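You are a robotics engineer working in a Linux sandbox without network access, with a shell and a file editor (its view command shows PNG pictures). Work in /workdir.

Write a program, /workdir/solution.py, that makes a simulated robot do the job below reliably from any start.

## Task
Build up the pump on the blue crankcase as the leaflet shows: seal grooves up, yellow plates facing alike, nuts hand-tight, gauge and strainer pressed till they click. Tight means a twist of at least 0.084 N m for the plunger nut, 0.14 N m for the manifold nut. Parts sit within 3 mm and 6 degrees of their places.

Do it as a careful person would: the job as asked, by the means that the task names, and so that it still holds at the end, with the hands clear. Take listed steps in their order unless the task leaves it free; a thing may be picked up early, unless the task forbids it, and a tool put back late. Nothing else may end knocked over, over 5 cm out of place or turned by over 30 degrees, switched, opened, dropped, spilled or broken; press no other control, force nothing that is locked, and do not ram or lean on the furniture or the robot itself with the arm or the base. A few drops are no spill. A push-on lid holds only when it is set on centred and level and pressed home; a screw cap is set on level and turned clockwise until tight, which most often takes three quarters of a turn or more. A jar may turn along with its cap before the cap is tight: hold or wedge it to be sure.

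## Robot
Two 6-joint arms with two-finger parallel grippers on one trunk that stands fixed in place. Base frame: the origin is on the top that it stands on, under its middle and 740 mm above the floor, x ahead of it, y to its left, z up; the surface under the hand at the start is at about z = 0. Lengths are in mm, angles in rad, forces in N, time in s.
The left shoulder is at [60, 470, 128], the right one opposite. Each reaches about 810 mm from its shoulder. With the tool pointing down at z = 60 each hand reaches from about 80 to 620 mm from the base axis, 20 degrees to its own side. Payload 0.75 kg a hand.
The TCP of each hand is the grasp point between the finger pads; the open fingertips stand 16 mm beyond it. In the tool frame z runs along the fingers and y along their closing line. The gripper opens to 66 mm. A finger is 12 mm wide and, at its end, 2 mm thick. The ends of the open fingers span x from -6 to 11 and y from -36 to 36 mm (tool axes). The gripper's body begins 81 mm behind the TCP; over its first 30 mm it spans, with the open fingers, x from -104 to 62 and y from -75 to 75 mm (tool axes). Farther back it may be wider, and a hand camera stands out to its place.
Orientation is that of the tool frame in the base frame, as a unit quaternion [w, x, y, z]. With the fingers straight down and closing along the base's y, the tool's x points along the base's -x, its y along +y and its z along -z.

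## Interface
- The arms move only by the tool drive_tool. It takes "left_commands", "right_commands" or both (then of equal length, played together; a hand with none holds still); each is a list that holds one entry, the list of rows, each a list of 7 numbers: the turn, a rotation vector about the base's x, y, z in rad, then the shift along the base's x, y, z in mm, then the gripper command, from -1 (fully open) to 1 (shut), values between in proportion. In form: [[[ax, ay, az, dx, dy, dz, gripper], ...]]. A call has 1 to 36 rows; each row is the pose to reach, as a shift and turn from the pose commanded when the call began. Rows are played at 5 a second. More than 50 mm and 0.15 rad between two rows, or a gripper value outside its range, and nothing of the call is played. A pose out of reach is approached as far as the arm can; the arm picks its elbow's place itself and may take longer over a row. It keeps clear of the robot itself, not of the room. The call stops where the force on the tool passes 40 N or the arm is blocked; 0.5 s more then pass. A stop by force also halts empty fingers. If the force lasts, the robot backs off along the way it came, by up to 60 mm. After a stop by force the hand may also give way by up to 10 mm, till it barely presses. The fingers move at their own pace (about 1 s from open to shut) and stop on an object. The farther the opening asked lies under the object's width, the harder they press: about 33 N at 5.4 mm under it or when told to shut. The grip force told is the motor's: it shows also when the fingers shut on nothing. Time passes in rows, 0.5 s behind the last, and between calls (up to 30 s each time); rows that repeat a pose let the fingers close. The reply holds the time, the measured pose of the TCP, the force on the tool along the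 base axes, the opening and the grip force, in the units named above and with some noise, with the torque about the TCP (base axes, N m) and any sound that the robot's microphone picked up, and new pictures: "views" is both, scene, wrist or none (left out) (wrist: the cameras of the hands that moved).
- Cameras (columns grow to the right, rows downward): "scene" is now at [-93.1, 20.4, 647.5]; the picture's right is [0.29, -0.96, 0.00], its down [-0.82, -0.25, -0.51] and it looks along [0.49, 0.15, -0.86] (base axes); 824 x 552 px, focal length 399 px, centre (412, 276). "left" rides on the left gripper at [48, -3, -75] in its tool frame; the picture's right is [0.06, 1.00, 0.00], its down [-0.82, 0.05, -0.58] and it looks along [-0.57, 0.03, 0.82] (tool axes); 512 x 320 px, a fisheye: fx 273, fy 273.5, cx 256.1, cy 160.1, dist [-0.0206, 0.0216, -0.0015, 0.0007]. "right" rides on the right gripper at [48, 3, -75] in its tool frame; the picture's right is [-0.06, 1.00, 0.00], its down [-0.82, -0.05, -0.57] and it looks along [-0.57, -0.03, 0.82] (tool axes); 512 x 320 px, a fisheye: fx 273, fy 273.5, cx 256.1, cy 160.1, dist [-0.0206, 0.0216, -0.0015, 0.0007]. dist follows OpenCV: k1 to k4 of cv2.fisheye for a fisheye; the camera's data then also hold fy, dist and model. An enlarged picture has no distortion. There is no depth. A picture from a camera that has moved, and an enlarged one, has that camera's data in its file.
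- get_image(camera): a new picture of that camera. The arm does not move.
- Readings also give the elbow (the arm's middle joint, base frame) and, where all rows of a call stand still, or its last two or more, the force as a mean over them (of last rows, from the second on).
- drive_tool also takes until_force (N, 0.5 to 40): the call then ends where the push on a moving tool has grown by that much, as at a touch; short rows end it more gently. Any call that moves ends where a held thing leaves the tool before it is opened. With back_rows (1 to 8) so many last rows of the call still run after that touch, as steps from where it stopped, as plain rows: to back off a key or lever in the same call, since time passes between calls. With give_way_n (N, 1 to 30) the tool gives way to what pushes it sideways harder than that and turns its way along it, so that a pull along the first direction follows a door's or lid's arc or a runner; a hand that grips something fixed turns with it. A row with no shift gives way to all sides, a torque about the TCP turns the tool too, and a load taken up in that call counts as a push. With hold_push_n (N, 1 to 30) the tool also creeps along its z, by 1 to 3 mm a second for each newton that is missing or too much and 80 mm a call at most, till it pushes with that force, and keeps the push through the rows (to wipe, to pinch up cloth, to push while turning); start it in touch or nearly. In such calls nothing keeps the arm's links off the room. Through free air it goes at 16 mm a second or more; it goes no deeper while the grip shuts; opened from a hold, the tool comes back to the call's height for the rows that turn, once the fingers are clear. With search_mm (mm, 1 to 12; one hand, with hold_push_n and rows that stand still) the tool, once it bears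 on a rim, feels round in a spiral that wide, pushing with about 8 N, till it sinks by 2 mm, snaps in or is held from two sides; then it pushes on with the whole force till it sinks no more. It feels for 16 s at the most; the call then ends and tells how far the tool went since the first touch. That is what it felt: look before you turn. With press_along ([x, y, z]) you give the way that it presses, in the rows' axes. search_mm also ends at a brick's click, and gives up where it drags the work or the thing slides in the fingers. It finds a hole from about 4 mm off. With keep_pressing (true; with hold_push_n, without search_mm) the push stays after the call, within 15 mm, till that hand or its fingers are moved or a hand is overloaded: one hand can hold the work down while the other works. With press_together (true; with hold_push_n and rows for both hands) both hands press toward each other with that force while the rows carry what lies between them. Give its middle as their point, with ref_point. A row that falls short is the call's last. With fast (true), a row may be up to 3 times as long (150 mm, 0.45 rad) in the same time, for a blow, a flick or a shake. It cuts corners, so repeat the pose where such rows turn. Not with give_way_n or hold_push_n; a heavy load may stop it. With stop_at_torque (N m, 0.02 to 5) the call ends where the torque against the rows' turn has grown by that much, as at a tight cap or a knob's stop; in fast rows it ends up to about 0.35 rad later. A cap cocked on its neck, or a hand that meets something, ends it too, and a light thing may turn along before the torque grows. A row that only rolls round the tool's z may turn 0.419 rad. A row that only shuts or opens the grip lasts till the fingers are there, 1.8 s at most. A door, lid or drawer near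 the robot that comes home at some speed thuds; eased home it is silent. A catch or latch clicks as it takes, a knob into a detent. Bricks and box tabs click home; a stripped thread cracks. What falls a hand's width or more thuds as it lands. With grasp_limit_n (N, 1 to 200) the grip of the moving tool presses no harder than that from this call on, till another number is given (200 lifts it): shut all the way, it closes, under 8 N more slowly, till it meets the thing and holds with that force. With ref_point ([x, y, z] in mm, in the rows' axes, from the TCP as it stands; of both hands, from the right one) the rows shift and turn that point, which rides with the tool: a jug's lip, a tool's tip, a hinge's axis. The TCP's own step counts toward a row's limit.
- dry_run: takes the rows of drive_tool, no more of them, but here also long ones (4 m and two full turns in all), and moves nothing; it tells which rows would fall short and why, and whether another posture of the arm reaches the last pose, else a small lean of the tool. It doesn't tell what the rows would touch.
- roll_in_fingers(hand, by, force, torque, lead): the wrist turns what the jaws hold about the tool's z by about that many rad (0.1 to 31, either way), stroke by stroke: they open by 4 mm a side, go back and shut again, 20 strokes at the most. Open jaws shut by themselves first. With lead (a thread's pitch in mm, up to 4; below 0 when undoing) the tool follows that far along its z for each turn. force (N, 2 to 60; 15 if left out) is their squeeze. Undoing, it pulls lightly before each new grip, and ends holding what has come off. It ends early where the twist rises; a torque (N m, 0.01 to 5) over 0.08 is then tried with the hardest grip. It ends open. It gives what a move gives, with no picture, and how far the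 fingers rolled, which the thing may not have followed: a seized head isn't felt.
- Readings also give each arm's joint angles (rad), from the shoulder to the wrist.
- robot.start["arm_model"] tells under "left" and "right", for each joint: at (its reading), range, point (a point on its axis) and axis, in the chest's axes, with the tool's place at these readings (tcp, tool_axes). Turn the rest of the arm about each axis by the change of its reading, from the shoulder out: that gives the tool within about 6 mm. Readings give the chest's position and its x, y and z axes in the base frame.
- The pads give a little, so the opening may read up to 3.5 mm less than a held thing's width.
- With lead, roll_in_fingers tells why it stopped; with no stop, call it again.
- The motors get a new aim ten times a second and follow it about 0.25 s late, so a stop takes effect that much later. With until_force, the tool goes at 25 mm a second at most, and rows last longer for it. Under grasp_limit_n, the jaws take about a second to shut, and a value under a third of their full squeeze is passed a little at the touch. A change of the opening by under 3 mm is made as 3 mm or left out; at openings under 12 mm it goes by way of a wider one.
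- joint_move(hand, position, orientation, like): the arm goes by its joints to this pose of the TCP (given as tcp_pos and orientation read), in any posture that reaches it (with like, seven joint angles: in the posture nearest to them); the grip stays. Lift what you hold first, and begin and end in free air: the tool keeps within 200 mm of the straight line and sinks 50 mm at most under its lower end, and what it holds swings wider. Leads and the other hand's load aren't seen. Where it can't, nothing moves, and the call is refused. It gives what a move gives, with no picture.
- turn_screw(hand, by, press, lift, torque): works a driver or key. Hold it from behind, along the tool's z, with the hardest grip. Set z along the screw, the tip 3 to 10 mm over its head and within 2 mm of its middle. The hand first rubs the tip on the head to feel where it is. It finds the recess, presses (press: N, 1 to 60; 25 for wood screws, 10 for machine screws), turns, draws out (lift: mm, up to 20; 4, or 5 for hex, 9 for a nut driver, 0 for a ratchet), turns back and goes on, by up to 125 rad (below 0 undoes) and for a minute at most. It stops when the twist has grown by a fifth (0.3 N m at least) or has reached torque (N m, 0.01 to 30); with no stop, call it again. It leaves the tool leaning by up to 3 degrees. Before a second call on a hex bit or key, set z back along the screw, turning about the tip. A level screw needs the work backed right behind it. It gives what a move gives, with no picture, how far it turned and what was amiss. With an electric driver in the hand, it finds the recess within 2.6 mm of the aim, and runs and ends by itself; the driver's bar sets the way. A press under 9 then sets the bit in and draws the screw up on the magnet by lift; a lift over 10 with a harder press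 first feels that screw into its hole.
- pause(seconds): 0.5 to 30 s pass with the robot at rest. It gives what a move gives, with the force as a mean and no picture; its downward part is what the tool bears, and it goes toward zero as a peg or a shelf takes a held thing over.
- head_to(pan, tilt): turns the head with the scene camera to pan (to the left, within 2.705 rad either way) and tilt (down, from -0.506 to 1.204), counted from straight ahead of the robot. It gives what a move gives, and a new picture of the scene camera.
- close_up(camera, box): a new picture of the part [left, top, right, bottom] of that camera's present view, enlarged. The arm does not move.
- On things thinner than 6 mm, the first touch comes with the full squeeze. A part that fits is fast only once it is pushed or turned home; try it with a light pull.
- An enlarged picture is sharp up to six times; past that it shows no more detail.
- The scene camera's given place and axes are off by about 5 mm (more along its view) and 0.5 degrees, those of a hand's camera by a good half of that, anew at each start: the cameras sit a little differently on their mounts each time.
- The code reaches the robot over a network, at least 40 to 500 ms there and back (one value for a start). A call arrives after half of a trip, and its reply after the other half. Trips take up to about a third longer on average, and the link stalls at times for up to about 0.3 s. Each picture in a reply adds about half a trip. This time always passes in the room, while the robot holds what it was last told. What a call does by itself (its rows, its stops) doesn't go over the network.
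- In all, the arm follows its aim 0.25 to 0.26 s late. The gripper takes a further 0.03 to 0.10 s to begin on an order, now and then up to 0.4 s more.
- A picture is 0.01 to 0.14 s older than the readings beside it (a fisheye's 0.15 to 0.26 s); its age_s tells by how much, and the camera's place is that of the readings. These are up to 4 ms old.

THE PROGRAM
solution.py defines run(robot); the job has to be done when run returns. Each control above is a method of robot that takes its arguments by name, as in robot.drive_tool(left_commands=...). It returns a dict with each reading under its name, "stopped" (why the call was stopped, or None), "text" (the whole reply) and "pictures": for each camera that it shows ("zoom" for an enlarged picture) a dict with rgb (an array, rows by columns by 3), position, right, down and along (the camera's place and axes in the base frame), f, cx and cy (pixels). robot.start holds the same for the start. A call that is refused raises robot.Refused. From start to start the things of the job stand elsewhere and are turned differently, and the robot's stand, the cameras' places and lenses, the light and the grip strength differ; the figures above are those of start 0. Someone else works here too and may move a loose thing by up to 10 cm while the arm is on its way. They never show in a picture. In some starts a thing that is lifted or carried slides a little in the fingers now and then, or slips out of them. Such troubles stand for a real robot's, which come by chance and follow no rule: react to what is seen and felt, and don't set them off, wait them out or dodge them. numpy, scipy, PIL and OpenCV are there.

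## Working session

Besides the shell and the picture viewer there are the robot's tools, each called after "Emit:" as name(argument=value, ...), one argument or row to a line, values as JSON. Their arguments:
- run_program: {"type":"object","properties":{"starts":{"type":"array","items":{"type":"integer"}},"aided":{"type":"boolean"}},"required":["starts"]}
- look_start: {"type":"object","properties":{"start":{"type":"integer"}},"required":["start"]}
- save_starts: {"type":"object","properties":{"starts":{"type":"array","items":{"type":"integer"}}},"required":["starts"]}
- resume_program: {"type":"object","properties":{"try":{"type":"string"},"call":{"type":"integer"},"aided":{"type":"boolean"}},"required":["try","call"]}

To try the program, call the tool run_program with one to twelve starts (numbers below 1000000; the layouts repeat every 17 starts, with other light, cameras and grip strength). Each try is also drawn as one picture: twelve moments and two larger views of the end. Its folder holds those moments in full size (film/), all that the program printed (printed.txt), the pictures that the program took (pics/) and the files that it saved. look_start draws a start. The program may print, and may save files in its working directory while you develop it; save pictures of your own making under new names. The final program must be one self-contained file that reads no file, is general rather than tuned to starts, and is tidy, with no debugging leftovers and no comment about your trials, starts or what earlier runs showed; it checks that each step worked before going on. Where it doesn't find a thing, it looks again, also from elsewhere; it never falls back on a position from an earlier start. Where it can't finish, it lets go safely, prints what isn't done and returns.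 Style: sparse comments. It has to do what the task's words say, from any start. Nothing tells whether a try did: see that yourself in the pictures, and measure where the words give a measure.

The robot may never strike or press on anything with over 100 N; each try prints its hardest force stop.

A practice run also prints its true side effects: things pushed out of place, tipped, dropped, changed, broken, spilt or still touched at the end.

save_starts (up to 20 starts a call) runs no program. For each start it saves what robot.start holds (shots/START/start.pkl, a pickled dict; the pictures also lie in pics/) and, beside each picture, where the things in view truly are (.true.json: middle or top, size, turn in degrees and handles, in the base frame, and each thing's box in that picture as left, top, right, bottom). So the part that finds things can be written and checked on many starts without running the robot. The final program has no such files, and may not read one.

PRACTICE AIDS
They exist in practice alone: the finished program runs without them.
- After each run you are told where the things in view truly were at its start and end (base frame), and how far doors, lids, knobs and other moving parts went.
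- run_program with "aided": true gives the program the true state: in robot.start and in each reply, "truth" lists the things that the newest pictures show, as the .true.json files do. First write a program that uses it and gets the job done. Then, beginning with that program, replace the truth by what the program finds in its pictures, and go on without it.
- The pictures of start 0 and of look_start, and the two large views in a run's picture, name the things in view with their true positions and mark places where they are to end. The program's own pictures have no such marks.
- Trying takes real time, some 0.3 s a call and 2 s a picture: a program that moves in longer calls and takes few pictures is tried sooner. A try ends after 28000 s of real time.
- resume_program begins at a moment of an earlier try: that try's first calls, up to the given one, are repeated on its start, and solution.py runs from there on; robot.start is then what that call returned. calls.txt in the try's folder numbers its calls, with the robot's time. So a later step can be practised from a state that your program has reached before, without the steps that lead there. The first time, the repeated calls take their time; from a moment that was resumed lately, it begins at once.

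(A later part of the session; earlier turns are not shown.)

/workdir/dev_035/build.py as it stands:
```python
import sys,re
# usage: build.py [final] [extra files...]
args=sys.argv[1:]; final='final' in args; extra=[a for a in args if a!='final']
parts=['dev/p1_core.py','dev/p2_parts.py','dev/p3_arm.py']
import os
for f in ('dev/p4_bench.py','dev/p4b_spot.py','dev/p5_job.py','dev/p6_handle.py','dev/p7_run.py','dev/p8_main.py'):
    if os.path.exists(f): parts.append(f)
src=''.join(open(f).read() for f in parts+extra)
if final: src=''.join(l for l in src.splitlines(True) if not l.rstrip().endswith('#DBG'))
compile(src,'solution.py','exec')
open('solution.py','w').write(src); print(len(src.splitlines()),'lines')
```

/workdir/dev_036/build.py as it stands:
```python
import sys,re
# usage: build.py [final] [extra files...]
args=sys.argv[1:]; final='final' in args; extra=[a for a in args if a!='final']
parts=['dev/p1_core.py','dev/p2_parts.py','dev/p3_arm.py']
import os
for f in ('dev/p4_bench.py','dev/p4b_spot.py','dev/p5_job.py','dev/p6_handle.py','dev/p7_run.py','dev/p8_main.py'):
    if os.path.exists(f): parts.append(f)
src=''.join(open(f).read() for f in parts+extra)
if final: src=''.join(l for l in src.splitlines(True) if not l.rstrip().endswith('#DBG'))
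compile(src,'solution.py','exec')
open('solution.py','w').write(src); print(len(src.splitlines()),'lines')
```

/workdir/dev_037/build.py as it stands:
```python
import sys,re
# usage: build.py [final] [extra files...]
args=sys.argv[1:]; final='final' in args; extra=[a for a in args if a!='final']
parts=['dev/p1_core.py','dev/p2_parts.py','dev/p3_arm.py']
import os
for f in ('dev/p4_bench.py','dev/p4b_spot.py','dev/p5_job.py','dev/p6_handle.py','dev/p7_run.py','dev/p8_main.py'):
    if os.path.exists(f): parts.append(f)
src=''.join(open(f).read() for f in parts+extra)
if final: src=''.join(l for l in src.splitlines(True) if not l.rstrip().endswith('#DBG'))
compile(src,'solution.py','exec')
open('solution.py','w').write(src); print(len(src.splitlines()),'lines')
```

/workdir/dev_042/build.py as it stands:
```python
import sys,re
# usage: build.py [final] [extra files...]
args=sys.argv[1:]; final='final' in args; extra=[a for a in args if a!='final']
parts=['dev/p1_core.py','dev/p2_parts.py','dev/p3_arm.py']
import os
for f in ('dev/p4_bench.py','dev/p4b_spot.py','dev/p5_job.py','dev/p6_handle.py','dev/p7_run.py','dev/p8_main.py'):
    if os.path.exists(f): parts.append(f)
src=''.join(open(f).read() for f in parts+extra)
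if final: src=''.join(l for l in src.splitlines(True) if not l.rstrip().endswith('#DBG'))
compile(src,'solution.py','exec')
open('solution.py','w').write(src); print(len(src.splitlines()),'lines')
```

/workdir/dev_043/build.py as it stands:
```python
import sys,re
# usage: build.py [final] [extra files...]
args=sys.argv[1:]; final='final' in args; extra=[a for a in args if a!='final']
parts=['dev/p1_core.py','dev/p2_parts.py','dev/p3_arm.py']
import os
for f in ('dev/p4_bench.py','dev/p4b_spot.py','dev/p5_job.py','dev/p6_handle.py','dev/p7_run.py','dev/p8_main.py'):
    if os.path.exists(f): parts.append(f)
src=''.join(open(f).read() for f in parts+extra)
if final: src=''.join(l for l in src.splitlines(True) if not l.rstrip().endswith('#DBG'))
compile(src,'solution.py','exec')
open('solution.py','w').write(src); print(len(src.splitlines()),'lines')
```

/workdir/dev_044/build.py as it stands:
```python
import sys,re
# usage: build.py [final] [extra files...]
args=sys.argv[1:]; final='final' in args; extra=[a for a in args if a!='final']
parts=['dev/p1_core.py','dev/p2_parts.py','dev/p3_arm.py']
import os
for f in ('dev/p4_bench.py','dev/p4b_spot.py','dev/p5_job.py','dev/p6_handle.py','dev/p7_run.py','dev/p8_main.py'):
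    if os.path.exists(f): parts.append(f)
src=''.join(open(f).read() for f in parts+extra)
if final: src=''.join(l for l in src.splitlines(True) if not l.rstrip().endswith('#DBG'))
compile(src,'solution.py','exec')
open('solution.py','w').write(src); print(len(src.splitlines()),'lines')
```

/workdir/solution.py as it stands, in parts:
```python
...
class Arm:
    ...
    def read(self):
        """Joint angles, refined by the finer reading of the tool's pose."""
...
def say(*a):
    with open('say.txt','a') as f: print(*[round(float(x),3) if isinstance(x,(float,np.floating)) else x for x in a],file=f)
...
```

Emit:
run_program(
  starts=[135,118,101,129],
)

```text
start 135: the program ran to its end; ended at 1437 s after 694 calls; force stops 0; side effects: none; picture: runs/045_start135/film.png
truly, at the start (base frame, mm): oil seal middle [565.0, 323.0, 4.0], turned 2.0 degrees; ceramic plunger middle [255.0, 418.0, 15.0], turned 56.0 degrees; seal housing middle [197.0, 230.0, 6.0], turned 84.0 degrees; water seal middle [470.0, 248.0, 5.0], turned -75.0 degrees; oil seal middle [88.0, 248.0, 4.0], turned -95.0 degrees; ceramic plunger middle [347.0, 332.0, 15.0], turned -60.0 degrees; seal housing middle [150.0, 10.0, 6.0], turned -34.0 degrees; water seal middle [262.0, -49.0, 5.0], turned -3.0 degrees; oil seal middle [133.0, 251.0, 4.0], turned -62.0 degrees; ceramic plunger middle [381.0, 217.0, 15.0], turned 87.0 degrees; seal housing middle [103.0, -90.0, 6.0], turned -93.0 degrees; water seal middle [170.0, 128.0, 5.0], turned -28.0 degrees; pump manifold middle [363.0, 31.0, 26.0], turned 67.0 degrees; plunger nut middle [423.0, 186.0, 6.0], turned 89.0 degrees; plunger nut middle [340.0, 236.0, 6.0], turned 159.0 degrees; plunger nut middle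 [403.0, 524.0, 6.0], turned 117.0 degrees
truly, at the end (base frame, mm): oil seal middle [275.0, 192.0, 77.0], turned 134.0 degrees; ceramic plunger middle [275.0, 150.0, 98.0], turned 54.0 degrees; seal housing middle [197.0, 230.0, 6.0], turned 84.0 degrees; water seal middle [470.0, 248.0, 5.0], turned -75.0 degrees; oil seal middle [275.0, 150.0, 77.0], turned 167.0 degrees; ceramic plunger middle [275.0, 108.0, 98.0], turned -166.0 degrees; seal housing middle [150.0, 10.0, 6.0], turned -34.0 degrees; water seal middle [262.0, -49.0, 5.0], turned -3.0 degrees; oil seal middle [275.0, 108.0, 77.0], turned -151.0 degrees; ceramic plunger middle [275.0, 192.0, 98.0], turned -93.0 degrees; seal housing middle [103.0, -90.0, 6.0], turned -93.0 degrees; water seal middle [170.0, 128.0, 5.0], turned -28.0 degrees; pump manifold middle [363.0, 31.0, 26.0], turned 67.0 degrees; plunger nut middle [275.0, 108.0, 119.0], turned 62.0 degrees; plunger nut middle [275.0, 192.0, 119.0], turned -110.0 degrees; plunger nut middle [275.0, 150.0, 119.0], turned -48.0 degrees
END calls 694 [wall 1087 cpu 107] MB 172

start 118: the program ran to its end; ended at 639 s after 282 calls; force stops 0; side effects: none; picture: runs/045_start118/film.png
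truly, at the start (base frame, mm): oil seal middle [565.0, 323.0, 4.0], turned 2.0 degrees; ceramic plunger middle [255.0, 418.0, 15.0], turned 56.0 degrees; seal housing middle [197.0, 230.0, 6.0], turned 84.0 degrees; water seal middle [470.0, 248.0, 5.0], turned -75.0 degrees; oil seal middle [88.0, 248.0, 4.0], turned -95.0 degrees; ceramic plunger middle [347.0, 332.0, 15.0], turned -60.0 degrees; seal housing middle [150.0, 10.0, 6.0], turned -34.0 degrees; water seal middle [262.0, -49.0, 5.0], turned -3.0 degrees; oil seal middle [133.0, 251.0, 4.0], turned -62.0 degrees; ceramic plunger middle [381.0, 217.0, 15.0], turned 87.0 degrees; seal housing middle [103.0, -90.0, 6.0], turned -93.0 degrees; water seal middle [170.0, 128.0, 5.0], turned -28.0 degrees; pump manifold middle [363.0, 31.0, 26.0], turned 67.0 degrees; plunger nut middle [423.0, 186.0, 6.0], turned 89.0 degrees; plunger nut middle [340.0, 236.0, 6.0], turned 159.0 degrees; plunger nut middle [403.0, 524.0, 6.0], turned 117.0 degrees
truly, at the end (base frame, mm): oil seal middle [565.0, 323.0, 4.0], turned 2.0 degrees; ceramic plunger middle [255.0, 418.0, 15.0], turned 56.0 degrees; seal housing middle [197.0, 230.0, 6.0], turned 84.0 degrees; water seal middle [470.0, 248.0, 5.0], turned -75.0 degrees; oil seal middle [275.0, 108.0, 77.0], turned -180.0 degrees; ceramic plunger middle [275.0, 108.0, 98.0], turned -166.0 degrees; seal housing middle [150.0, 10.0, 6.0], turned -34.0 degrees; water seal middle [262.0, -49.0, 5.0], turned -3.0 degrees; oil seal middle [133.0, 251.0, 4.0], turned -62.0 degrees; ceramic plunger middle [381.0, 217.0, 15.0], turned 87.0 degrees; seal housing middle [103.0, -90.0, 6.0], turned -93.0 degrees; water seal middle [170.0, 128.0, 5.0], turned -28.0 degrees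; pump manifold middle [363.0, 31.0, 26.0], turned 67.0 degrees; plunger nut middle [275.0, 108.0, 119.0], turned 62.0 degrees; plunger nut middle [340.0, 236.0, 6.0], turned 159.0 degrees; plunger nut middle [403.0, 524.0, 6.0], turned 117.0 degrees
TROUBLE injected 353.0 [wall 280 cpu 47]
END calls 282 [wall 477 cpu 54] MB 144

start 101: the program ran to its end; ended at 544 s after 239 calls; force stops 0; side effects: none; picture: runs/045_start101/film.png
truly, at the start (base frame, mm): oil seal middle [565.0, 323.0, 4.0], turned 2.0 degrees; ceramic plunger middle [255.0, 418.0, 15.0], turned 56.0 degrees; seal housing middle [197.0, 230.0, 6.0], turned 84.0 degrees; water seal middle [470.0, 248.0, 5.0], turned -75.0 degrees; oil seal middle [88.0, 248.0, 4.0], turned -95.0 degrees; ceramic plunger middle [347.0, 332.0, 15.0], turned -60.0 degrees; seal housing middle [150.0, 10.0, 6.0], turned -34.0 degrees; water seal middle [262.0, -49.0, 5.0], turned -3.0 degrees; oil seal middle [133.0, 251.0, 4.0], turned -62.0 degrees; ceramic plunger middle [381.0, 217.0, 15.0], turned 87.0 degrees; seal housing middle [103.0, -90.0, 6.0], turned -93.0 degrees; water seal middle [170.0, 128.0, 5.0], turned -28.0 degrees; pump manifold middle [363.0, 31.0, 26.0], turned 67.0 degrees; plunger nut middle [423.0, 186.0, 6.0], turned 89.0 degrees; plunger nut middle [340.0, 236.0, 6.0], turned 159.0 degrees; plunger nut middle [403.0, 524.0, 6.0], turned 117.0 degrees
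truly, at the end (base frame, mm): oil seal middle [275.0, 192.0, 77.0], turned 135.0 degrees; ceramic plunger middle [255.0, 418.0, 15.0], turned 56.0 degrees; seal housing middle [197.0, 230.0, 6.0], turned 84.0 degrees; water seal middle [470.0, 248.0, 5.0], turned -75.0 degrees; oil seal middle [88.0, 248.0, 4.0], turned -95.0 degrees; ceramic plunger middle [275.0, 192.0, 98.0], turned 165.0 degrees; seal housing middle [150.0, 10.0, 6.0], turned -34.0 degrees; water seal middle [262.0, -49.0, 5.0], turned -3.0 degrees; oil seal middle [133.0, 251.0, 4.0], turned -62.0 degrees; ceramic plunger middle [381.0, 217.0, 15.0], turned 87.0 degrees; seal housing middle [103.0, -90.0, 6.0], turned -93.0 degrees; water seal middle [170.0, 128.0, 5.0], turned -28.0 degrees; pump manifold middle [363.0, 31.0, 26.0], turned 67.0 degrees; plunger nut middle [275.0, 192.0, 119.0], turned 70.0 degrees; plunger nut middle [340.0, 236.0, 6.0], turned 159.0 degrees; plunger nut middle [403.0, 524.0, 6.0], turned 117.0 degrees
TROUBLE injected 300.2 [wall 253 cpu 43]
END calls 239 [wall 416 cpu 48] MB 143

start 129: the program ran to its end; ended at 795 s after 328 calls; force stops 1, the hardest at 40 N; side effects: none; picture: runs/045_start129/film.png
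truly, at the start (base frame, mm): oil seal middle [135.0, 40.0, 4.0], turned 114.0 degrees; ceramic plunger middle [357.0, 205.0, 15.0], turned -63.0 degrees; seal housing middle [60.0, -89.0, 6.0], turned 105.0 degrees; water seal middle [454.0, -148.0, 5.0], turned 3.0 degrees; oil seal middle [408.0, -70.0, 4.0], turned 25.0 degrees; ceramic plunger middle [410.0, 6.0, 15.0], turned 60.0 degrees; seal housing middle [475.0, -32.0, 6.0], turned -9.0 degrees; water seal middle [256.0, -425.0, 5.0], turned -17.0 degrees; oil seal middle [294.0, 220.0, 4.0], turned -148.0 degrees; ceramic plunger middle [523.0, 119.0, 15.0], turned 82.0 degrees; seal housing middle [158.0, -213.0, 6.0], turned 68.0 degrees; water seal middle [163.0, -111.0, 5.0], turned 35.0 degrees; pump manifold middle [239.0, -295.0, 26.0], turned -102.0 degrees; plunger nut middle [362.0, 23.0, 6.0], turned 144.0 degrees; plunger nut middle [366.0, -102.0, 6.0], turned 156.0 degrees; plunger nut middle [291.0, 152.0, 6.0], turned -74.0 degrees
truly, at the end (base frame, mm): oil seal middle [275.0, -50.0, 77.0], turned -126.0 degrees; ceramic plunger middle [275.0, -50.0, 98.0], turned -138.0 degrees; seal housing middle [60.0, -89.0, 6.0], turned 105.0 degrees; water seal middle [454.0, -148.0, 5.0], turned 3.0 degrees; oil seal middle [408.0, -70.0, 4.0], turned 25.0 degrees; ceramic plunger middle [410.0, 6.0, 15.0], turned 60.0 degrees; seal housing middle [475.0, -32.0, 6.0], turned -9.0 degrees; water seal middle [256.0, -425.0, 5.0], turned -17.0 degrees; oil seal middle [294.0, 220.0, 4.0], turned -148.0 degrees; ceramic plunger middle [523.0, 119.0, 15.0], turned 82.0 degrees; seal housing middle [158.0, -213.0, 6.0], turned 68.0 degrees; water seal middle [163.0, -111.0, 5.0], turned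 35.0 degrees; pump manifold middle [239.0, -295.0, 26.0], turned -102.0 degrees; plunger nut middle [362.0, 23.0, 6.0], turned 144.0 degrees; plunger nut middle [53.0, -6.0, 7.0], turned 23.0 degrees; plunger nut middle [275.0, -50.0, 119.0], turned 76.0 degrees
TROUBLE injected 363.6 [wall 273 cpu 38]
TROUBLE the plunger nut could not be turned 404.3 [wall 303 cpu 41]
END calls 328 [wall 603 cpu 74] MB 165
```

```bash
cd /workdir; for s in 135 118 101 129; do echo == $s; awk '/PLAN plunger nut/{p=1} p' runs/045_start$s/say.txt | grep -v "^      #" | grep -v "stroke [1-9][0-9]\|stroke [3-9] " | cut -c1-170 | head -70; done
```

```text
== 135
PLAN plunger nut [423.51 183.46   6.33] -> -42.0 left lean 0 merit 14.8 bold 0 t 509.3 [wall 416 cpu 57]
  see plunger nut [421.67 182.71  -0.31] moved [-1.84 -0.75 -0.34] 0.776
  see plunger nut [421.57 182.39   0.23] moved [-0.11 -0.32  0.54] 0.796
    settled 0 [ 0.09 -1.14  1.39 -6.36 -1.32  7.73]
    settled 4 [ 0.97 -0.31  0.18 -8.32  6.17 -0.12]
  shut 12.3 23.9 [ 0.31  1.36 -0.16] 533.0
  held [ 1.83 -0.01 18.8 ] change [ 0.52 -0.   -0.48 -0.02  1.02  0.08] 0.945 12.3
  pump [ 0.1  -0.02 -0.08 -0.   -0.22  0.01] 0.991 193.223
    settled 1 [ 0.29 -0.07  1.1  -0.59 -5.27  2.66]
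    lower [ 0.28 -0.15 -1.33] [0.4, -0.2, 3.9]
    lower [ 0.43  0.08 -0.81] [-3.0, 4.4, 4.5]
    lower [ 0.34  0.08 -0.81] [0.5, 0.1, -1.2]
    lower [ 0.43  0.08 -0.81] [0.7, -0.8, 6.2]
    lower [ 0.34  0.1  -0.68] [3.7, -4.5, 9.5]
  peck (0, 0, 0) 0.676 12.2 546.1
  first turn 1.74 at 0.646 pull 0.282 12.2 [-3.2, 3.1, -15.8]
  thread True
  range -1.688 -0.008 left 8.046
    settled 2 [-0.18  0.61 -0.46 -7.58 -4.64  8.67]
  stroke 0 -0.69 -1.37 left 7.91 None 12.3 [-0.67  0.52 -0.32] 561.1
    settled 1 [-0.17 -0.15 -0.44  0.1   0.62 -1.36]
  seated [0.06 0.32 7.57] 0.838 100.551
  stroke 1 -0.32 -1.37 left 6.36 None 12.3 [-0.64  0.16 -0.38] 568.9
    settled 1 [ 0.07  0.24 -0.86  0.65 -5.92  0.81]
  stroke 2 -0.32 -1.37 left 6.15 None 12.3 [-0.41  0.21 -0.73] 575.8
    settled 1 [ 0.3   0.15 -0.77  0.6  -5.88 -2.72]
    settled 0 [-1.5   0.27 -0.83  0.3   3.03  2.22]
    settled 0 [-0.4   0.08 -0.74 -0.35 -1.9  -0.63]
  seated [-0.01  0.51  7.44] 0.818 98.153
    settled 0 [-0.5  -0.02 -0.12 -2.23 -0.98 -2.54]
    settled 0 [-1.46  0.26 -0.05  0.38  1.31 -1.15]
    settled 0 [-1.26 -0.14 -0.16 -3.72  1.34 -0.44]
    settled 0 [-1.15 -0.39 -0.14 -2.96 -0.82  1.55]
  seated [-0.17  0.54  6.59] 0.827 99.266
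    settled 0 [-0.73  0.45  0.02 -1.09  0.09 -1.39]
    settled 0 [-0.26 -0.09 -0.06 -1.76 -4.78 -4.94]
    settled 1 [ 0.29 -0.96  0.   -5.03 -7.44 -1.41]
    settled 0 [-1.14 -0.35  0.2   0.12 -2.18 -3.09]
  seated [-0.13  0.56  5.57] 0.818 97.373
    settled 0 [-1.32 -0.68  0.07 -3.09 -0.18 -5.57]
    settled 0 [-1.45  0.01  0.05  2.95 -2.28 -1.33]
    settled 0 [-0.18 -0.12  0.79 -0.58 -2.76  1.8 ]
    settled 0 [-1.3  -0.79  0.78 -2.52 -1.01  0.29]
  seated [0.02 0.49 4.75] 0.803 95.576
    settled 0 [-1.   -0.99  0.56 -3.49 -1.75 -4.8 ]
    settled 1 [ 0.06 -0.32  0.92  1.48 -8.58 -1.7 ]
    settled 0 [-1.02 -0.58 -0.21 -1.43 -5.09 -1.32]
    settled 1 [  0.11   0.36  -0.29   1.88 -11.18  -1.2 ]
  seated [-0.06  0.34  3.36] 0.798 95.718
    settled 1 [-0.12 -0.44  0.31 -1.27 -6.22 -0.63]
    settled 1 [-0.45 -1.27 -0.19 -2.15 -9.2  -3.19]
    settled 2 [ 0.26 -0.05 -0.29 -8.14  5.46  3.82]
    settled 1 [  0.87  -0.54  -0.18  -1.86 -15.46   0.36]
  seated [-0.25  0.44  2.65] 0.811 97.292
    settled 1 [-0.68  0.12 -0.27 -3.73  3.02 -4.62]
    settled 1 [  0.1   -0.14  -0.29   1.55 -11.53   2.38]
    settled 1 [ -0.03  -0.31  -0.16   2.97 -10.09   4.27]
    settled 1 [-0.62 -0.65 -0.03 -0.22 -5.68 -2.13]
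    settled 1 [ 0.04 -0.99  0.16 -3.97 -8.27 -0.92]
      feel -0.56 0.16 12.3 24.0 None 0.1
      feel -0.8 0.13 12.3 24.6 None 0.1
      feel -1.04 0.12 12.3 24.6 None 0.1
      feel -1.28 0.12 12.3 24.2 None 0.1
      feel -1.52 0.14 12.3 24.5 None 0.1
    settled 0 [-1.28 -0.1   1.27  0.12 -8.37  0.52]
      feel -0.72 0.16 12.3 24.9 None 0.1
      feel -0.96 0.1 12.3 24.2 None 0.1
      feel -1.2 0.1 12.3 24.0 None 0.1
      feel -1.44 0.11 12.3 24.7 None 0.1
      feel -1.68 0.11 12.3 24.6 None 0.1
== 118
PLAN plunger nut [418.5  194.45   6.32] -> -42.0 left lean 0 merit 16.0 bold 0 t 313.0 [wall 247 cpu 41]
  see plunger nut [417.74 192.52   0.7 ] moved [-0.76 -1.92  0.68] 0.777
  see plunger nut [418.05 192.89  -0.2 ] moved [ 0.31  0.37 -0.9 ] 0.794
    settled 0 [ 1.7   0.45 -0.52 -6.17 -2.7  -3.84]
    settled 1 [ 1.17 -0.21  0.28  0.12 -1.73  3.94]
  shut 12.2 23.6 [ 1.09 -0.12  0.37] 334.7
  held [ 1.95  0.07 18.69] change [ 0.16  0.06 -0.47 -0.    1.15 -0.01] 0.886 12.2
  pump [-0.21 -0.07  0.06  0.03 -0.02 -0.02] 0.946 220.489
    settled 5 [ 0.75  0.57  0.98  3.61  0.66 -1.01]
    lower [-0.46  0.08 -0.57] [1.3, -3.7, 3.2]
  peck (0, 0, 0) 0.571 12.2 349.5
INJECT
TROUBLE injected 353.0 [wall 280 cpu 47]
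  seated [0.29 0.13 7.36] 0.881 108.346
  range -1.746 -0.006 left 7.364
    settled 1 [-0.04 -0.01 -0.75 15.23 11.03  0.47]
  stroke 0 -0.02 -1.4 left 7.09 None 12.2 [-0.16  0.05 -0.48] 366.4
    settled 1 [ 0.46  0.62  0.57 -8.39 -6.43  0.75]
  seated [0.04 0.29 7.85] 0.855 102.598
  stroke 1 -0.35 -1.4 left 6.64 None 12.2 [-0.56 -0.62  0.75] 374.9
    settled 0 [-0.39 -0.92  0.48 -2.26 -4.44 -0.84]
  stroke 2 -0.35 -1.4 left 6.43 None 12.2 [-0.74 -0.75  0.57] 381.3
    settled 1 [-0.37 -0.22  0.1   2.6  -8.15 -3.86]
    settled 0 [-0.38 -0.55  0.33 -2.99  0.33 -0.02]
    settled 2 [-0.27  0.32 -1.37 -4.32 -6.89  0.92]
  seated [-0.01  0.25  6.95] 0.852 103.064
    settled 1 [ 0.02  0.51  0.12  6.59 -9.17 -4.94]
    settled 1 [ 0.   -0.07 -0.25  0.21 -7.29 -0.4 ]
    settled 0 [-1.52  0.2  -0.23  0.85 -2.19 -3.5 ]
    settled 0 [-1.31  0.31 -0.39  0.34  2.34 -0.39]
  seated [-0.04  0.37  6.49] 0.843 102.053
    settled 0 [-1.34 -0.4  -0.13 -2.77  0.37  0.08]
    settled 1 [-0.13  0.91 -0.17  2.49 -5.18 -1.55]
    settled 0 [-1.02  0.37 -0.31  1.03 -0.38 -3.81]
    settled 0 [ 0.89  0.21 -0.21 -2.7  -6.57 -0.53]
  seated [-0.01  0.28  5.37] 0.829 100.352
    settled 1 [-0.27  0.62 -0.58  2.4  -5.45 -0.03]
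    settled 1 [-0.01  0.03  0.15 -1.28 -7.7  -0.13]
    settled 0 [-0.48 -1.16 -0.52 -4.89 -5.29  2.98]
    settled 1 [  0.74  -0.45  -0.27  -0.11 -12.22  -6.5 ]
  seated [-0.03  0.48  4.81] 0.842 101.913
    settled 1 [-0.4  -0.42  0.22 -0.54 -6.35 -4.73]
    settled 1 [ 0.52 -0.72  0.12 -2.85 -9.64  0.64]
    settled 1 [-0.34 -0.74  0.39 -4.05 -3.78 -0.1 ]
    settled 0 [-1.04  0.16  0.69 -1.87 -0.45 -1.44]
  seated [0.01 0.34 4.07] 0.799 96.687
    settled 0 [-1.08 -0.11  0.36 -3.3  -1.63 -1.78]
    settled 0 [-0.42  0.44  1.02 -0.61 -5.03  0.53]
    settled 0 [ 0.19  0.53  1.15 -1.1  -2.34  3.59]
    settled 0 [-0.5  -1.1   0.93 -5.79 -5.3   0.45]
  seated [-0.15  0.31  2.98] 0.771 93.29
    settled 1 [-0.1   0.85  0.5   3.94 -7.77  3.25]
    settled 0 [-0.4  -0.3   0.55 -4.21 -0.78 -0.27]
    settled 0 [-0.51 -1.21  0.35 -5.35 -1.99 -1.5 ]
    settled 0 [-0.42 -0.55  0.37 -3.34 -3.6  -3.79]
  seated [-0.09  0.37  2.39] 0.808 97.724
    settled 0 [-0.52 -0.14  0.5   0.64 -5.48  0.76]
    settled 1 [  0.66  -1.06   0.77  -6.18 -10.91  -0.09]
    settled 0 [-1.4   0.08  0.88 -0.54 -2.17 -5.77]
    settled 0 [-1.2   0.61  0.8   0.96 -0.1  -1.61]
      feel -0.59 0.11 12.2 22.6 None 0.1
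      feel -0.83 0.13 12.2 22.4 None 0.1
      feel -1.07 0.09 12.2 22.8 None 0.1
      feel -1.31 0.09 12.2 23.0 None 0.1
      feel -1.55 0.12 12.2 22.5 None 0.1
    settled 0 [-0.26 -0.31  0.76 -2.08 -5.42 -0.91]
      feel -0.74 0.11 12.2 22.6 None 0.1
      feel -0.98 0.14 12.2 22.3 None 0.105
      feel -1.22 0.08 12.2 23.3 None 0.1
      feel -1.46 0.08 12.2 23.1 None 0.1
== 101
PLAN plunger nut [421.8  192.05   6.39] -> 42.0 left lean 0 merit 16.0 bold 0 t 268.7 [wall 226 cpu 38]
  see plunger nut [420.66 190.83   0.7 ] moved [-1.15 -1.22  0.61] 0.808
  see plunger nut [420.62 190.62   0.83] moved [-0.04 -0.22  0.13] 0.809
    settled 0 [ 0.89 -0.29  0.53 -6.56 -6.46 -6.79]
    settled 0 [-0.96  0.2  -0.57 -3.69  3.24  0.54]
  shut 12.3 22.5 [-0.85  0.62 -0.05] 287.7
  held [ 3.9  -0.08 18.45] change [ 0.38 -0.09  0.62  0.06  1.   -0.06] 0.909 12.3
  pump [-0.17  0.07  0.01  0.01  0.1  -0.02] 0.934 218.654
    settled 1 [  0.32  -0.22   0.6    6.91 -15.46   6.25]
    lower [ 0.08 -0.13 -0.65] [-0.9, 2.8, 3.2]
  peck (0, 0, 0) 0.647 12.3 297.1
INJECT
TROUBLE injected 300.2 [wall 253 cpu 43]
  seated [-0.21  0.06  8.59] 0.842 101.081
  range -2.086 0.014 left 8.59
    settled 1 [  0.43  -0.5   -1.02  13.31   3.67 -13.77]
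  stroke 0 0.0 -2.08 left 8.17 None 12.3 [-1.21 -0.76 -0.48] 314.4
    settled 1 [  0.99  -0.74   0.17 -10.04 -16.14   0.93]
  seated [-0.04  0.07  8.19] 0.816 97.953
  stroke 1 0.01 -2.08 left 6.77 None 12.3 [-1.5  -0.9   0.47] 325.7
    settled 1 [-0.65  0.53 -0.85  0.92 -2.68 -1.41]
  stroke 2 0.01 -2.08 left 6.36 None 12.3 [-0.25 -0.39 -0.62] 336.2
    settled 1 [ 0.57 -0.52 -0.27 -4.31  0.32  2.84]
    settled 3 [ 0.51  0.15 -0.96 -1.81 -1.61  8.37]
    settled 0 [ -0.07  -1.09   0.57 -10.04  -2.26  -4.3 ]
  seated [-0.2  -0.14  6.38] 0.793 94.399
    settled 3 [ 0.38  0.01 -0.54 -0.35  2.84 -2.71]
    settled 4 [-1.07  1.22 -1.12 10.54  8.9   9.53]
    settled 0 [-1.53 -0.04  0.99 -7.62 -6.5  -7.86]
    settled 2 [  1.05  -0.15  -0.68 -13.44  -5.2    5.31]
  seated [0.12 0.68 3.89] 0.797 96.381
    settled 1 [-0.38  0.65 -1.09 -0.7  -7.68  3.49]
    settled 2 [ 0.24  0.96 -1.24  2.84  4.42  5.45]
    settled 4 [-0.16  0.94 -1.54 10.69  6.8   2.94]
    settled 2 [ 0.55 -0.98 -0.28  3.61  5.59 -2.72]
  seated [-0.29 -0.04  3.  ] 0.805 95.037
    settled 2 [ 0.15  0.52 -1.13  4.17  0.24 -6.79]
    settled 2 [ 0.49 -0.25 -0.61  2.67 -0.68 -2.27]
    settled 1 [  0.15  -1.02   1.1  -10.37  -9.36  -4.74]
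      feel -0.29 0.05 12.3 22.9 None 0.15
      feel -0.59 0.11 12.3 23.0 None 0.15
      feel -0.89 0.08 12.3 22.9 None 0.15
      feel -1.19 0.12 12.3 23.2 None 0.15
      feel -1.48 0.1 12.3 23.0 None 0.15
      feel -1.78 0.07 12.3 23.1 None 0.145
      feel -2.08 0.16 12.3 22.7 None 0.15
    settled 0 [ 0.14  1.09  1.07 -1.27 -4.82  9.33]
      feel -0.29 0.1 12.3 23.6 None 0.145
      feel -0.59 0.13 12.3 23.3 None 0.14
      feel -0.89 0.08 12.3 22.6 None 0.14
      feel -1.19 0.09 12.3 22.7 None 0.14
      feel -1.48 0.07 12.3 23.4 None 0.135
      feel -1.78 0.25 12.3 23.5 None 0.14
      feel -2.08 0.28 13.1 22.6 None 0.14
    settled 2 [ 0.43 -0.14  0.33 -1.97 -1.57  1.75]
      feel -1.04 0.32 13.1 23.0 None 0.14
    settled 0 [ 0.18  0.27  0.79 -0.35  4.41  1.47]
      feel -1.05 0.3 13.1 22.9 None 0.145
  seated [ 0.01 -0.08  0.85] 0.873 106.543
DONE plunger nut 42.0 high 0.846 t 537.4 [wall 412 cpu 48]
END calls 239 [wall 416 cpu 48] MB 143
== 129
PLAN plunger nut [ 364.3  -103.04    6.32] -> 0.0 right lean 0 merit 12.0 bold 0 t 307.9 [wall 229 cpu 33]
  see plunger nut [ 363.44 -102.54    0.04] moved [-0.86  0.5   0.03] 0.764
  see plunger nut [ 363.51 -102.59    0.64] moved [ 0.07 -0.05  0.6 ] 0.823
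    settled 2 [0.06 1.   1.41 7.73 2.51 6.13]
    settled 1 [  1.02  -0.01   0.26 -18.12   1.48  -6.25]
  shut 12.2 23.8 [0.82 1.05 0.68] 339.3
  held [ 1.56 -0.23 18.38] change [ 0.75 -0.22 -0.14  0.15  0.43 -0.01] 0.888 12.2
  pump [ 0.01  0.43 -0.32 -0.02  0.06  0.  ] 0.926 213.887
    settled 2 [  0.25  -0.06   0.44   4.11 -12.5    3.01]
  STOPPED 161 drive_tool stopped in row 2 (right hand): the force on the tool passed its limit at 40 N (the readings are from after the stop); the commanded pose is now t
    lower [ 0.4  -0.18 -0.85] [-2.3, -5.8, -3.6]
    lower [ 0.36 -0.19 -1.04] [-2.9, -4.4, -3.6]
    lower [ 0.02 -0.46 -0.06] [5.3, 10.2, 7.1]
  peck (0, 0, 0) 0.06 12.2 360.1
INJECT
TROUBLE injected 363.6 [wall 273 cpu 38]
  seated [ 0.07 -0.31  7.25] 0.835 102.723
  range -4.258 1.142 left 7.25
    settled 2 [0.38 1.15 0.46 1.3  3.96 0.03]
  stroke 0 0.01 -3.13 left 6.63 None 12.2 [ 3.78 -0.5  -6.17] 383.0
  TEXT 175 drive_tool ['heard: thud']
    settled 4 [ 0.46 -0.14  0.83 -7.26 -0.59 -1.24]
  seated [ 0.05 -0.54  0.93] 0.246 29.031
  stroke 1 0.01 -3.13 left 6.0 None 0.0 [ 3.5  -0.92 -6.5 ] 404.3
TROUBLE the plunger nut could not be turned 404.3 [wall 303 cpu 41]
  seated [ 0.51 -0.41 -4.95] 0.272 33.723
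PLAN plunger nut [288.09 150.83   6.37] -> [165.   0.   0.] left lean 0 merit 17.6 bold 0 t 419.0 [wall 315 cpu 44]
  see plunger nut [286.65 150.4   -1.14] moved [-1.45 -0.44 -1.22] 0.74
  rival 0.74 91.014 34.619 -> 0.619 76.813 15.94 [-0. -0. -1.]
  see plunger nut [285.77 150.32   1.43] moved [-0.88 -0.08  2.58] 0.851
  rival 0.851 102.065 57.05 -> 0.652 79.506 18.915 [-0. -0. -1.]
    settled 2 [-0.12 -0.8   0.47 -1.17  7.83  8.85]
    settled 1 [ 0.33  0.11  0.09  3.48  3.94 -6.56]
  shut 12.2 24.1 [ 0.17 -0.01  0.1 ] 463.6
  held [ 2.49 -0.02 19.63] change [ 0.48 -0.03 -1.22 -0.01  1.05 -0.12] 0.892 12.2
    settled 0 [-1.38  0.   -1.88 -7.67 -4.26 -0.84]
    lower [-1.35 -0.44 -5.04] [1.4, -8.4, -0.7]
    lower [-1.35  1.33 -4.44] [0.8, -3.2, 6.2]
    lower [-1.38  1.46 -4.43] [0.2, -3.5, 5.2]
    lower [-1.38  1.45 -4.45] [1.7, -3.4, 8.4]
    lower [-1.38  1.67 -4.38] [-0.9, 2.5, 10.0]
  down [166.38  -1.67   0.  ] target [165.   0.   0.]
PLAN plunger nut [166.38  -1.61   6.3 ] -> 0.0 right lean 0 merit 14.8 bold 0 t 491.9 [wall 365 cpu 60]
  see plunger nut [167.21  -0.42   1.09] moved [0.82 1.26 1.09] 0.601
  rival 0.601 72.747 14.929 -> 0.467 57.464 5.719 [ 0.  0. -1.]
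  see plunger nut [167.1   -0.46   1.01] moved [-0.1  -0.04 -0.09] 0.777
  rival 0.777 93.984 41.957 -> 0.613 74.744 15.38 [ 0.  0. -1.]
    settled 0 [-0.76  1.32  0.25  6.77 -2.15  3.28]
    settled 1 [ 0.02  0.06  0.42 -4.45 -2.65 -1.95]
  shut 12.2 24.6 [-0.31 -0.52  0.53] 532.4
  held [ 3.95 -0.04 17.71] change [-0.62 -0.04  0.37  0.03  0.77  0.14] 0.92 12.2
  pump [-0.05  0.25  0.11 -0.04  0.05 -0.01] 0.931 220.575
    settled 3 [-0.57 -0.07 -0.01 10.65  8.33  1.6 ]
    lower [-0.56 -0.29 -0.69] [4.5, 8.8, 3.6]
  peck (0, 0, 0) 0.694 12.2 544.6
  first turn 3.142 at 0.486 pull 1.662 12.5 [-5.1, -11.3, -15.9]
  thread True
  range -4.27 1.13 left 7.886
    settled 2 [-0.35 -0.13  0.04 -3.03 -1.69  0.88]
  stroke 0 0.01 -3.14 left 7.26 None 12.2 [-0.28  0.17  0.43] 573.8
    settled 3 [  0.2   -0.63  -0.5   -7.8  -10.92  -5.24]
  seated [-0.08 -0.1   6.68] 0.82 98.406
  stroke 1 0.0 -3.14 left 5.05 None 12.2 [-0.35 -0.04 -0.28] 593.9
    settled 1 [-0.79  0.54 -0.31  6.84  7.92  0.42]
  stroke 2 0.0 -3.14 left 4.43 None 12.5 [ 0.76 -0.41  0.05] 610.5
    settled 0 [ 0.65  0.    0.31  0.28  1.91 -7.15]
    settled 0 [ 1.18  0.34 -0.31  2.72 -2.93 -3.12]
    settled 0 [ 1.53 -0.09  0.24  1.94 -1.83 -1.56]
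  seated [-0.17 -0.08  3.89] 0.822 98.668
    settled 0 [ 0.02 -0.37 -0.34  0.49 -1.1   0.71]
```

```bash
cd /workdir && grep -A16 "PLAN plunger nut" runs/045_start135/say.txt | grep -v "^      #" | grep "PLAN\|held\|peck\|lower\|first turn\|thread\|pump" | cut -c1-160; grep -n "peck\|thread" runs/045_start135/say.txt; grep STOPPED -B6 -A3 runs/045_start129/say.txt | cut -c1-420; sed -n 155,178p runs/045_start129/calls.txt; grep -n "    def inch" -A32 solution.py;  grep -n "    def play" -A45 solution.py
```

```text
PLAN plunger nut [423.51 183.46   6.33] -> -42.0 left lean 0 merit 14.8 bold 0 t 509.3 [wall 416 cpu 57]
  held [ 1.83 -0.01 18.8 ] change [ 0.52 -0.   -0.48 -0.02  1.02  0.08] 0.945 12.3
  pump [ 0.1  -0.02 -0.08 -0.   -0.22  0.01] 0.991 193.223
    lower [ 0.28 -0.15 -1.33] [0.4, -0.2, 3.9]
    lower [ 0.43  0.08 -0.81] [-3.0, 4.4, 4.5]
    lower [ 0.34  0.08 -0.81] [0.5, 0.1, -1.2]
    lower [ 0.43  0.08 -0.81] [0.7, -0.8, 6.2]
PLAN plunger nut [405.61 522.44   6.4 ] -> 0.0 left lean 0 merit 12.674 bold 0 t 813.2 [wall 651 cpu 72]
  held [ 1.61  0.1  18.8 ] change [ 1.66  0.11 -0.42 -0.06  0.75 -0.03] 0.878 12.3
  pump [-0.31 -0.79 -0.09  0.26 -0.18 -0.06] 0.992 144.808
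    lower [ 0.16 -0.24 -0.27] [-5.0, 6.2, 1.2]
  peck (0, 0, 0) 0.269 12.2 861.9
  first turn 3.142 at -0.218 pull 0.221 12.5 [-5.9, 8.9, -15.9]
  thread True
PLAN plunger nut [338.02 232.68   6.38] -> [180. -30.   0.] left lean -0.2 merit 10.6 bold 0 t 1063.9 [wall 828 cpu 85]
  held [ 1.06  0.01 18.55] change [ 1.    0.01 -0.17 -0.04  1.62  0.05] 0.756 12.3
    lower [-0.65  0.27 -5.09] [1.0, -5.5, 1.4]
    lower [-0.6   0.76 -4.57] [-2.2, 3.7, 6.9]
    lower [-0.42  1.12 -4.39] [-1.0, 3.4, 6.2]
    lower [-0.5   1.55 -4.39] [-1.0, 2.9, 9.2]
    lower [-0.69  1.91 -4.57] [-1.5, 4.6, 10.1]
PLAN plunger nut [180.72 -31.82   6.3 ] -> 42.0 left lean 0 merit 14.64 bold 0 t 1118.3 [wall 873 cpu 95]
  held [ 2.42  0.02 17.74] change [ 0.77  0.03  1.08 -0.05  0.52 -0.03] 0.909 12.3
  pump [-0.45 -0.02 -0.11 -0.03 -0.15 -0.01] 0.976 181.592
    lower [-0.15  0.24 -2.07] [-2.6, 2.2, 5.0]
    lower [-0.15  0.24 -2.07] [-2.3, 1.7, 5.6]
    lower [-0.19  0.37 -1.9 ] [2.2, -4.3, 11.2]
    lower [-0.21  0.4  -1.83] [-5.3, 6.2, 9.9]
41:  peck (0, 0, 0) -0.19 23.3 190.9
79:  peck (0, 0, 0) -3.168 23.0 261.0
116:  peck (0, 0, 0) 0.697 22.4 335.4
152:  peck (0, 0, 0) -1.152 15.1 401.6
181:  peck (0, 0, 0) -0.185 15.0 447.0
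208:  peck (0, 0, 0) 0.561 14.8 495.3
238:  peck (0, 0, 0) 0.676 12.2 546.1
240:  thread True
362:  peck (0, 0, 0) 0.269 12.2 861.9
364:  thread True
451:  peck (0, 0, 0) 1.831 12.3 1161.1
453:  thread True
  shut 12.2 23.8 [0.82 1.05 0.68] 339.3
      #39 held
  held [ 1.56 -0.23 18.38] change [ 0.75 -0.22 -0.14  0.15  0.43 -0.01] 0.888 12.2
      #40 pump
  pump [ 0.01  0.43 -0.32 -0.02  0.06  0.  ] 0.926 213.887
    settled 2 [  0.25  -0.06   0.44   4.11 -12.5    3.01]
  STOPPED 161 drive_tool stopped in row 2 (right hand): the force on the tool passed its limit at 40 N (the readings are from after the stop); the commanded pose is now the measured one
    lower [ 0.4  -0.18 -0.85] [-2.3, -5.8, -3.6]
    lower [ 0.36 -0.19 -1.04] [-2.9, -4.4, -3.6]
    lower [ 0.02 -0.46 -0.06] [5.3, 10.2, 7.1]
155 350.1 s drive_tool
156 352.5 s drive_tool
157 352.9 s close_up
158 353.6 s close_up
159 355.0 s drive_tool
160 356.3 s drive_tool
161 357.5 s drive_tool
162 358.8 s drive_tool
163 360.1 s drive_tool
164 361.7 s drive_tool
165 363.6 s drive_tool
166 365.0 s drive_tool
167 366.8 s drive_tool
168 369.5 s drive_tool
169 369.8 s close_up
170 372.8 s drive_tool
171 374.1 s drive_tool
172 375.3 s drive_tool
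173 381.8 s drive_tool
174 383.0 s drive_tool
175 389.1 s drive_tool
176 390.6 s drive_tool
177 391.9 s drive_tool
178 393.1 s drive_tool
905:    def inch(self, goal, point, leeway, free=True):
906-        """A small step toward the goal, by those joints that make it with the least jitter."""
907-        leeway = leeway * (1, 1, 0.8, 0.6, 0.6, 0.6)
908-        J, miss = self.lever(point) / leeway[:, None], self.miss(goal, point) / leeway
909-        best, least = None, np.inf
910-        for chosen in list(itertools.product((0, 1), repeat=6))[1:]:
911-            step = np.linalg.lstsq(J * chosen, miss, rcond=None)[0] * chosen
912-            cost = norm(J @ step - miss) ** 2 + norm(J * chosen * JOINT_JITTER) ** 2
913-            if cost < least:
914-                best, least = step, cost
915-        before, way = self.q.copy(), np.sign(best)
916-        stopped = self.play(self.spaced([self.q + best + way * JOINT_STICTION]) + [self.q + best + way * JOINT_STICTION])
917-        if free and not stopped:
918-            self.learn_lag(before, way)
919-        return stopped
920-
921-    def settle(self, goal, point, leeway, tries=8):
922-        """Inches till a point of the tool is within the leeway: level, in height, in tilt and in yaw."""
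923-        leeway = np.repeat(leeway, (2, 1, 2, 1))
924-        for k in range(tries + 1):
925-            miss = self.miss(goal, point) / leeway
926-            if max(norm(miss[:2]), abs(miss[2]), norm(miss[3:5]), abs(miss[5])) < 1 + 0.12 * max(0, k - 2):
927-                say("    settled", k, miss * leeway * (1, 1, 1, 1e3, 1e3, 1e3))  #DBG
928-                return True
929-            if k == tries or self.inch(goal, point, leeway):
930-                say("    NOT settled", k, miss * leeway * (1, 1, 1, 1e3, 1e3, 1e3))  #DBG
931-                return False
932-
933-    def lower(self, goal, point, leeway):
934-        """Inches down, pushing with a few newtons at most. Returns the height left to go."""
935-        leeway, stalled = np.repeat(leeway, (2, 1, 2, 1)), 0
936-        left = -self.miss(goal, point)[2]
937-        while left > 0.8 and stalled < 3:
795:    def play(self, aims, grips=None, **options):
796-        """Plays joint aims as rows of drive_tool. Returns why it was stopped, if it was."""
797-        grips, shortfalls = [self.grip] * len(aims) if grips is None else grips, 0
798-        while aims and shortfalls < 8:
799-            start, rows = self.forward(self.aim), []
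800-            for aim, grip in zip(aims[:36], grips):
801-                T = self.forward(aim)
802-                w = turn_of(T[:3, :3] @ start[:3, :3].T)
803-                rows.append([*map(float, w), *map(float, T[:3, 3] - start[:3, 3]), float(grip)])
804-                if norm(w) > 2.8:
805-                    break
806-            self.link.call("drive_tool", **{f"{self.name}_commands": [rows]}, views="none", **options)
807-            short = re.search(SHORT + r".*?row (\d+)", self.link.reply.get("text", ""))
808-            played = int(np.clip(int(short[1]), 1, len(rows))) if short else len(rows)
809-            self.aim, self.grip = aims[played - 1], grips[played - 1]
810-            aims, grips = aims[played:], grips[played:]
811-            if self.link.reply.get("stopped"):
812-                self.aim = self.q.copy()
813-                return self.link.reply["stopped"]
814-            if short:
815-                self.aim, shortfalls = self.q.copy(), shortfalls + 1
816-                bridge = self.spaced(aims[:1])[:-1]
817-                aims, grips = bridge + aims, [self.grip] * len(bridge) + grips
818-        return SHORT if shortfalls else None
819-
820-    def bearing(self, point):
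821-        return float(np.arctan2(point[1] - self.shoulder[1], point[0] - self.shoulder[0]))
822-
823-    def leant(self, T, spare=0.05):
824-        """The pose, with the hand leant toward the shoulder as far as it takes to reach it; else None."""
825-        axis = rot_z(self.bearing(T[:3, 3]))[:, 1]
826-        for lean in np.arange(0, 1.2, 0.06):
827-            for sign in (-1, 1):
828-                pose = frame(T[:3, 3], turn(sign * lean * axis) @ T[:3, :3])
829-                if self.reaches(pose, spare):
830-                    return pose
831-        return None
832-
833-    def path(self, start, goal, pace):
834-        """Joint angles along an arc round the shoulder; the wrist rolls the way its joint allows."""
835-        first, last = self.joints(start), self.joints(goal)
836-        ways = [self.bearing(T[:3, 3]) for T in (start, goal)]
837-        a, b = (frame(R=rot_z(-way)) @ shifted(T, -self.shoulder) for way, T in zip(ways, (start, goal)))
838-        swing = turn_of(turn_onto(a[:3, 2], b[:3, 2]))
839-        count = max(norm(goal[:3, 3] - start[:3, 3]) / pace, np.abs(last - first).max() / 0.1, 1)
840-        count = int(np.ceil(1.3 * count + 1 if pace > 10 else count))
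```

```bash
cd /workdir && python dev/build.py final && diff solution_044.py solution.py; grep -c "DBG\|say(\|open(" solution.py; python -c "import ast;ast.parse(open('solution.py').read())"; cp solution.py solution_046.py
```

```text
2196 lines
1904a1905
>         short = 3.0 if kind is PLUNGER_NUT else 1.5   # that nut's mouth is too shallow to feel: only a turn tells
1910c1911
<             if left < 1.5 and (self.start_thread(plan, first_turn) if kind.flats == 6 else self.slide_home(plan, goal)):
---
>             if left < short and (self.start_thread(plan, first_turn) if kind.flats == 6 else self.slide_home(plan, goal)):
2126c2127
<         at_seat = seat is not None and (plan.rest is not None or norm((hand - plan.target[:3, 3])[:2]) < 12 and hand[2] > DECK - 10)
---
>         at_seat = seat is not None and (plan.rest is not None or norm((hand - plan.target[:3, 3])[:2]) < 25 and hand[2] > DECK - 10)
0
```

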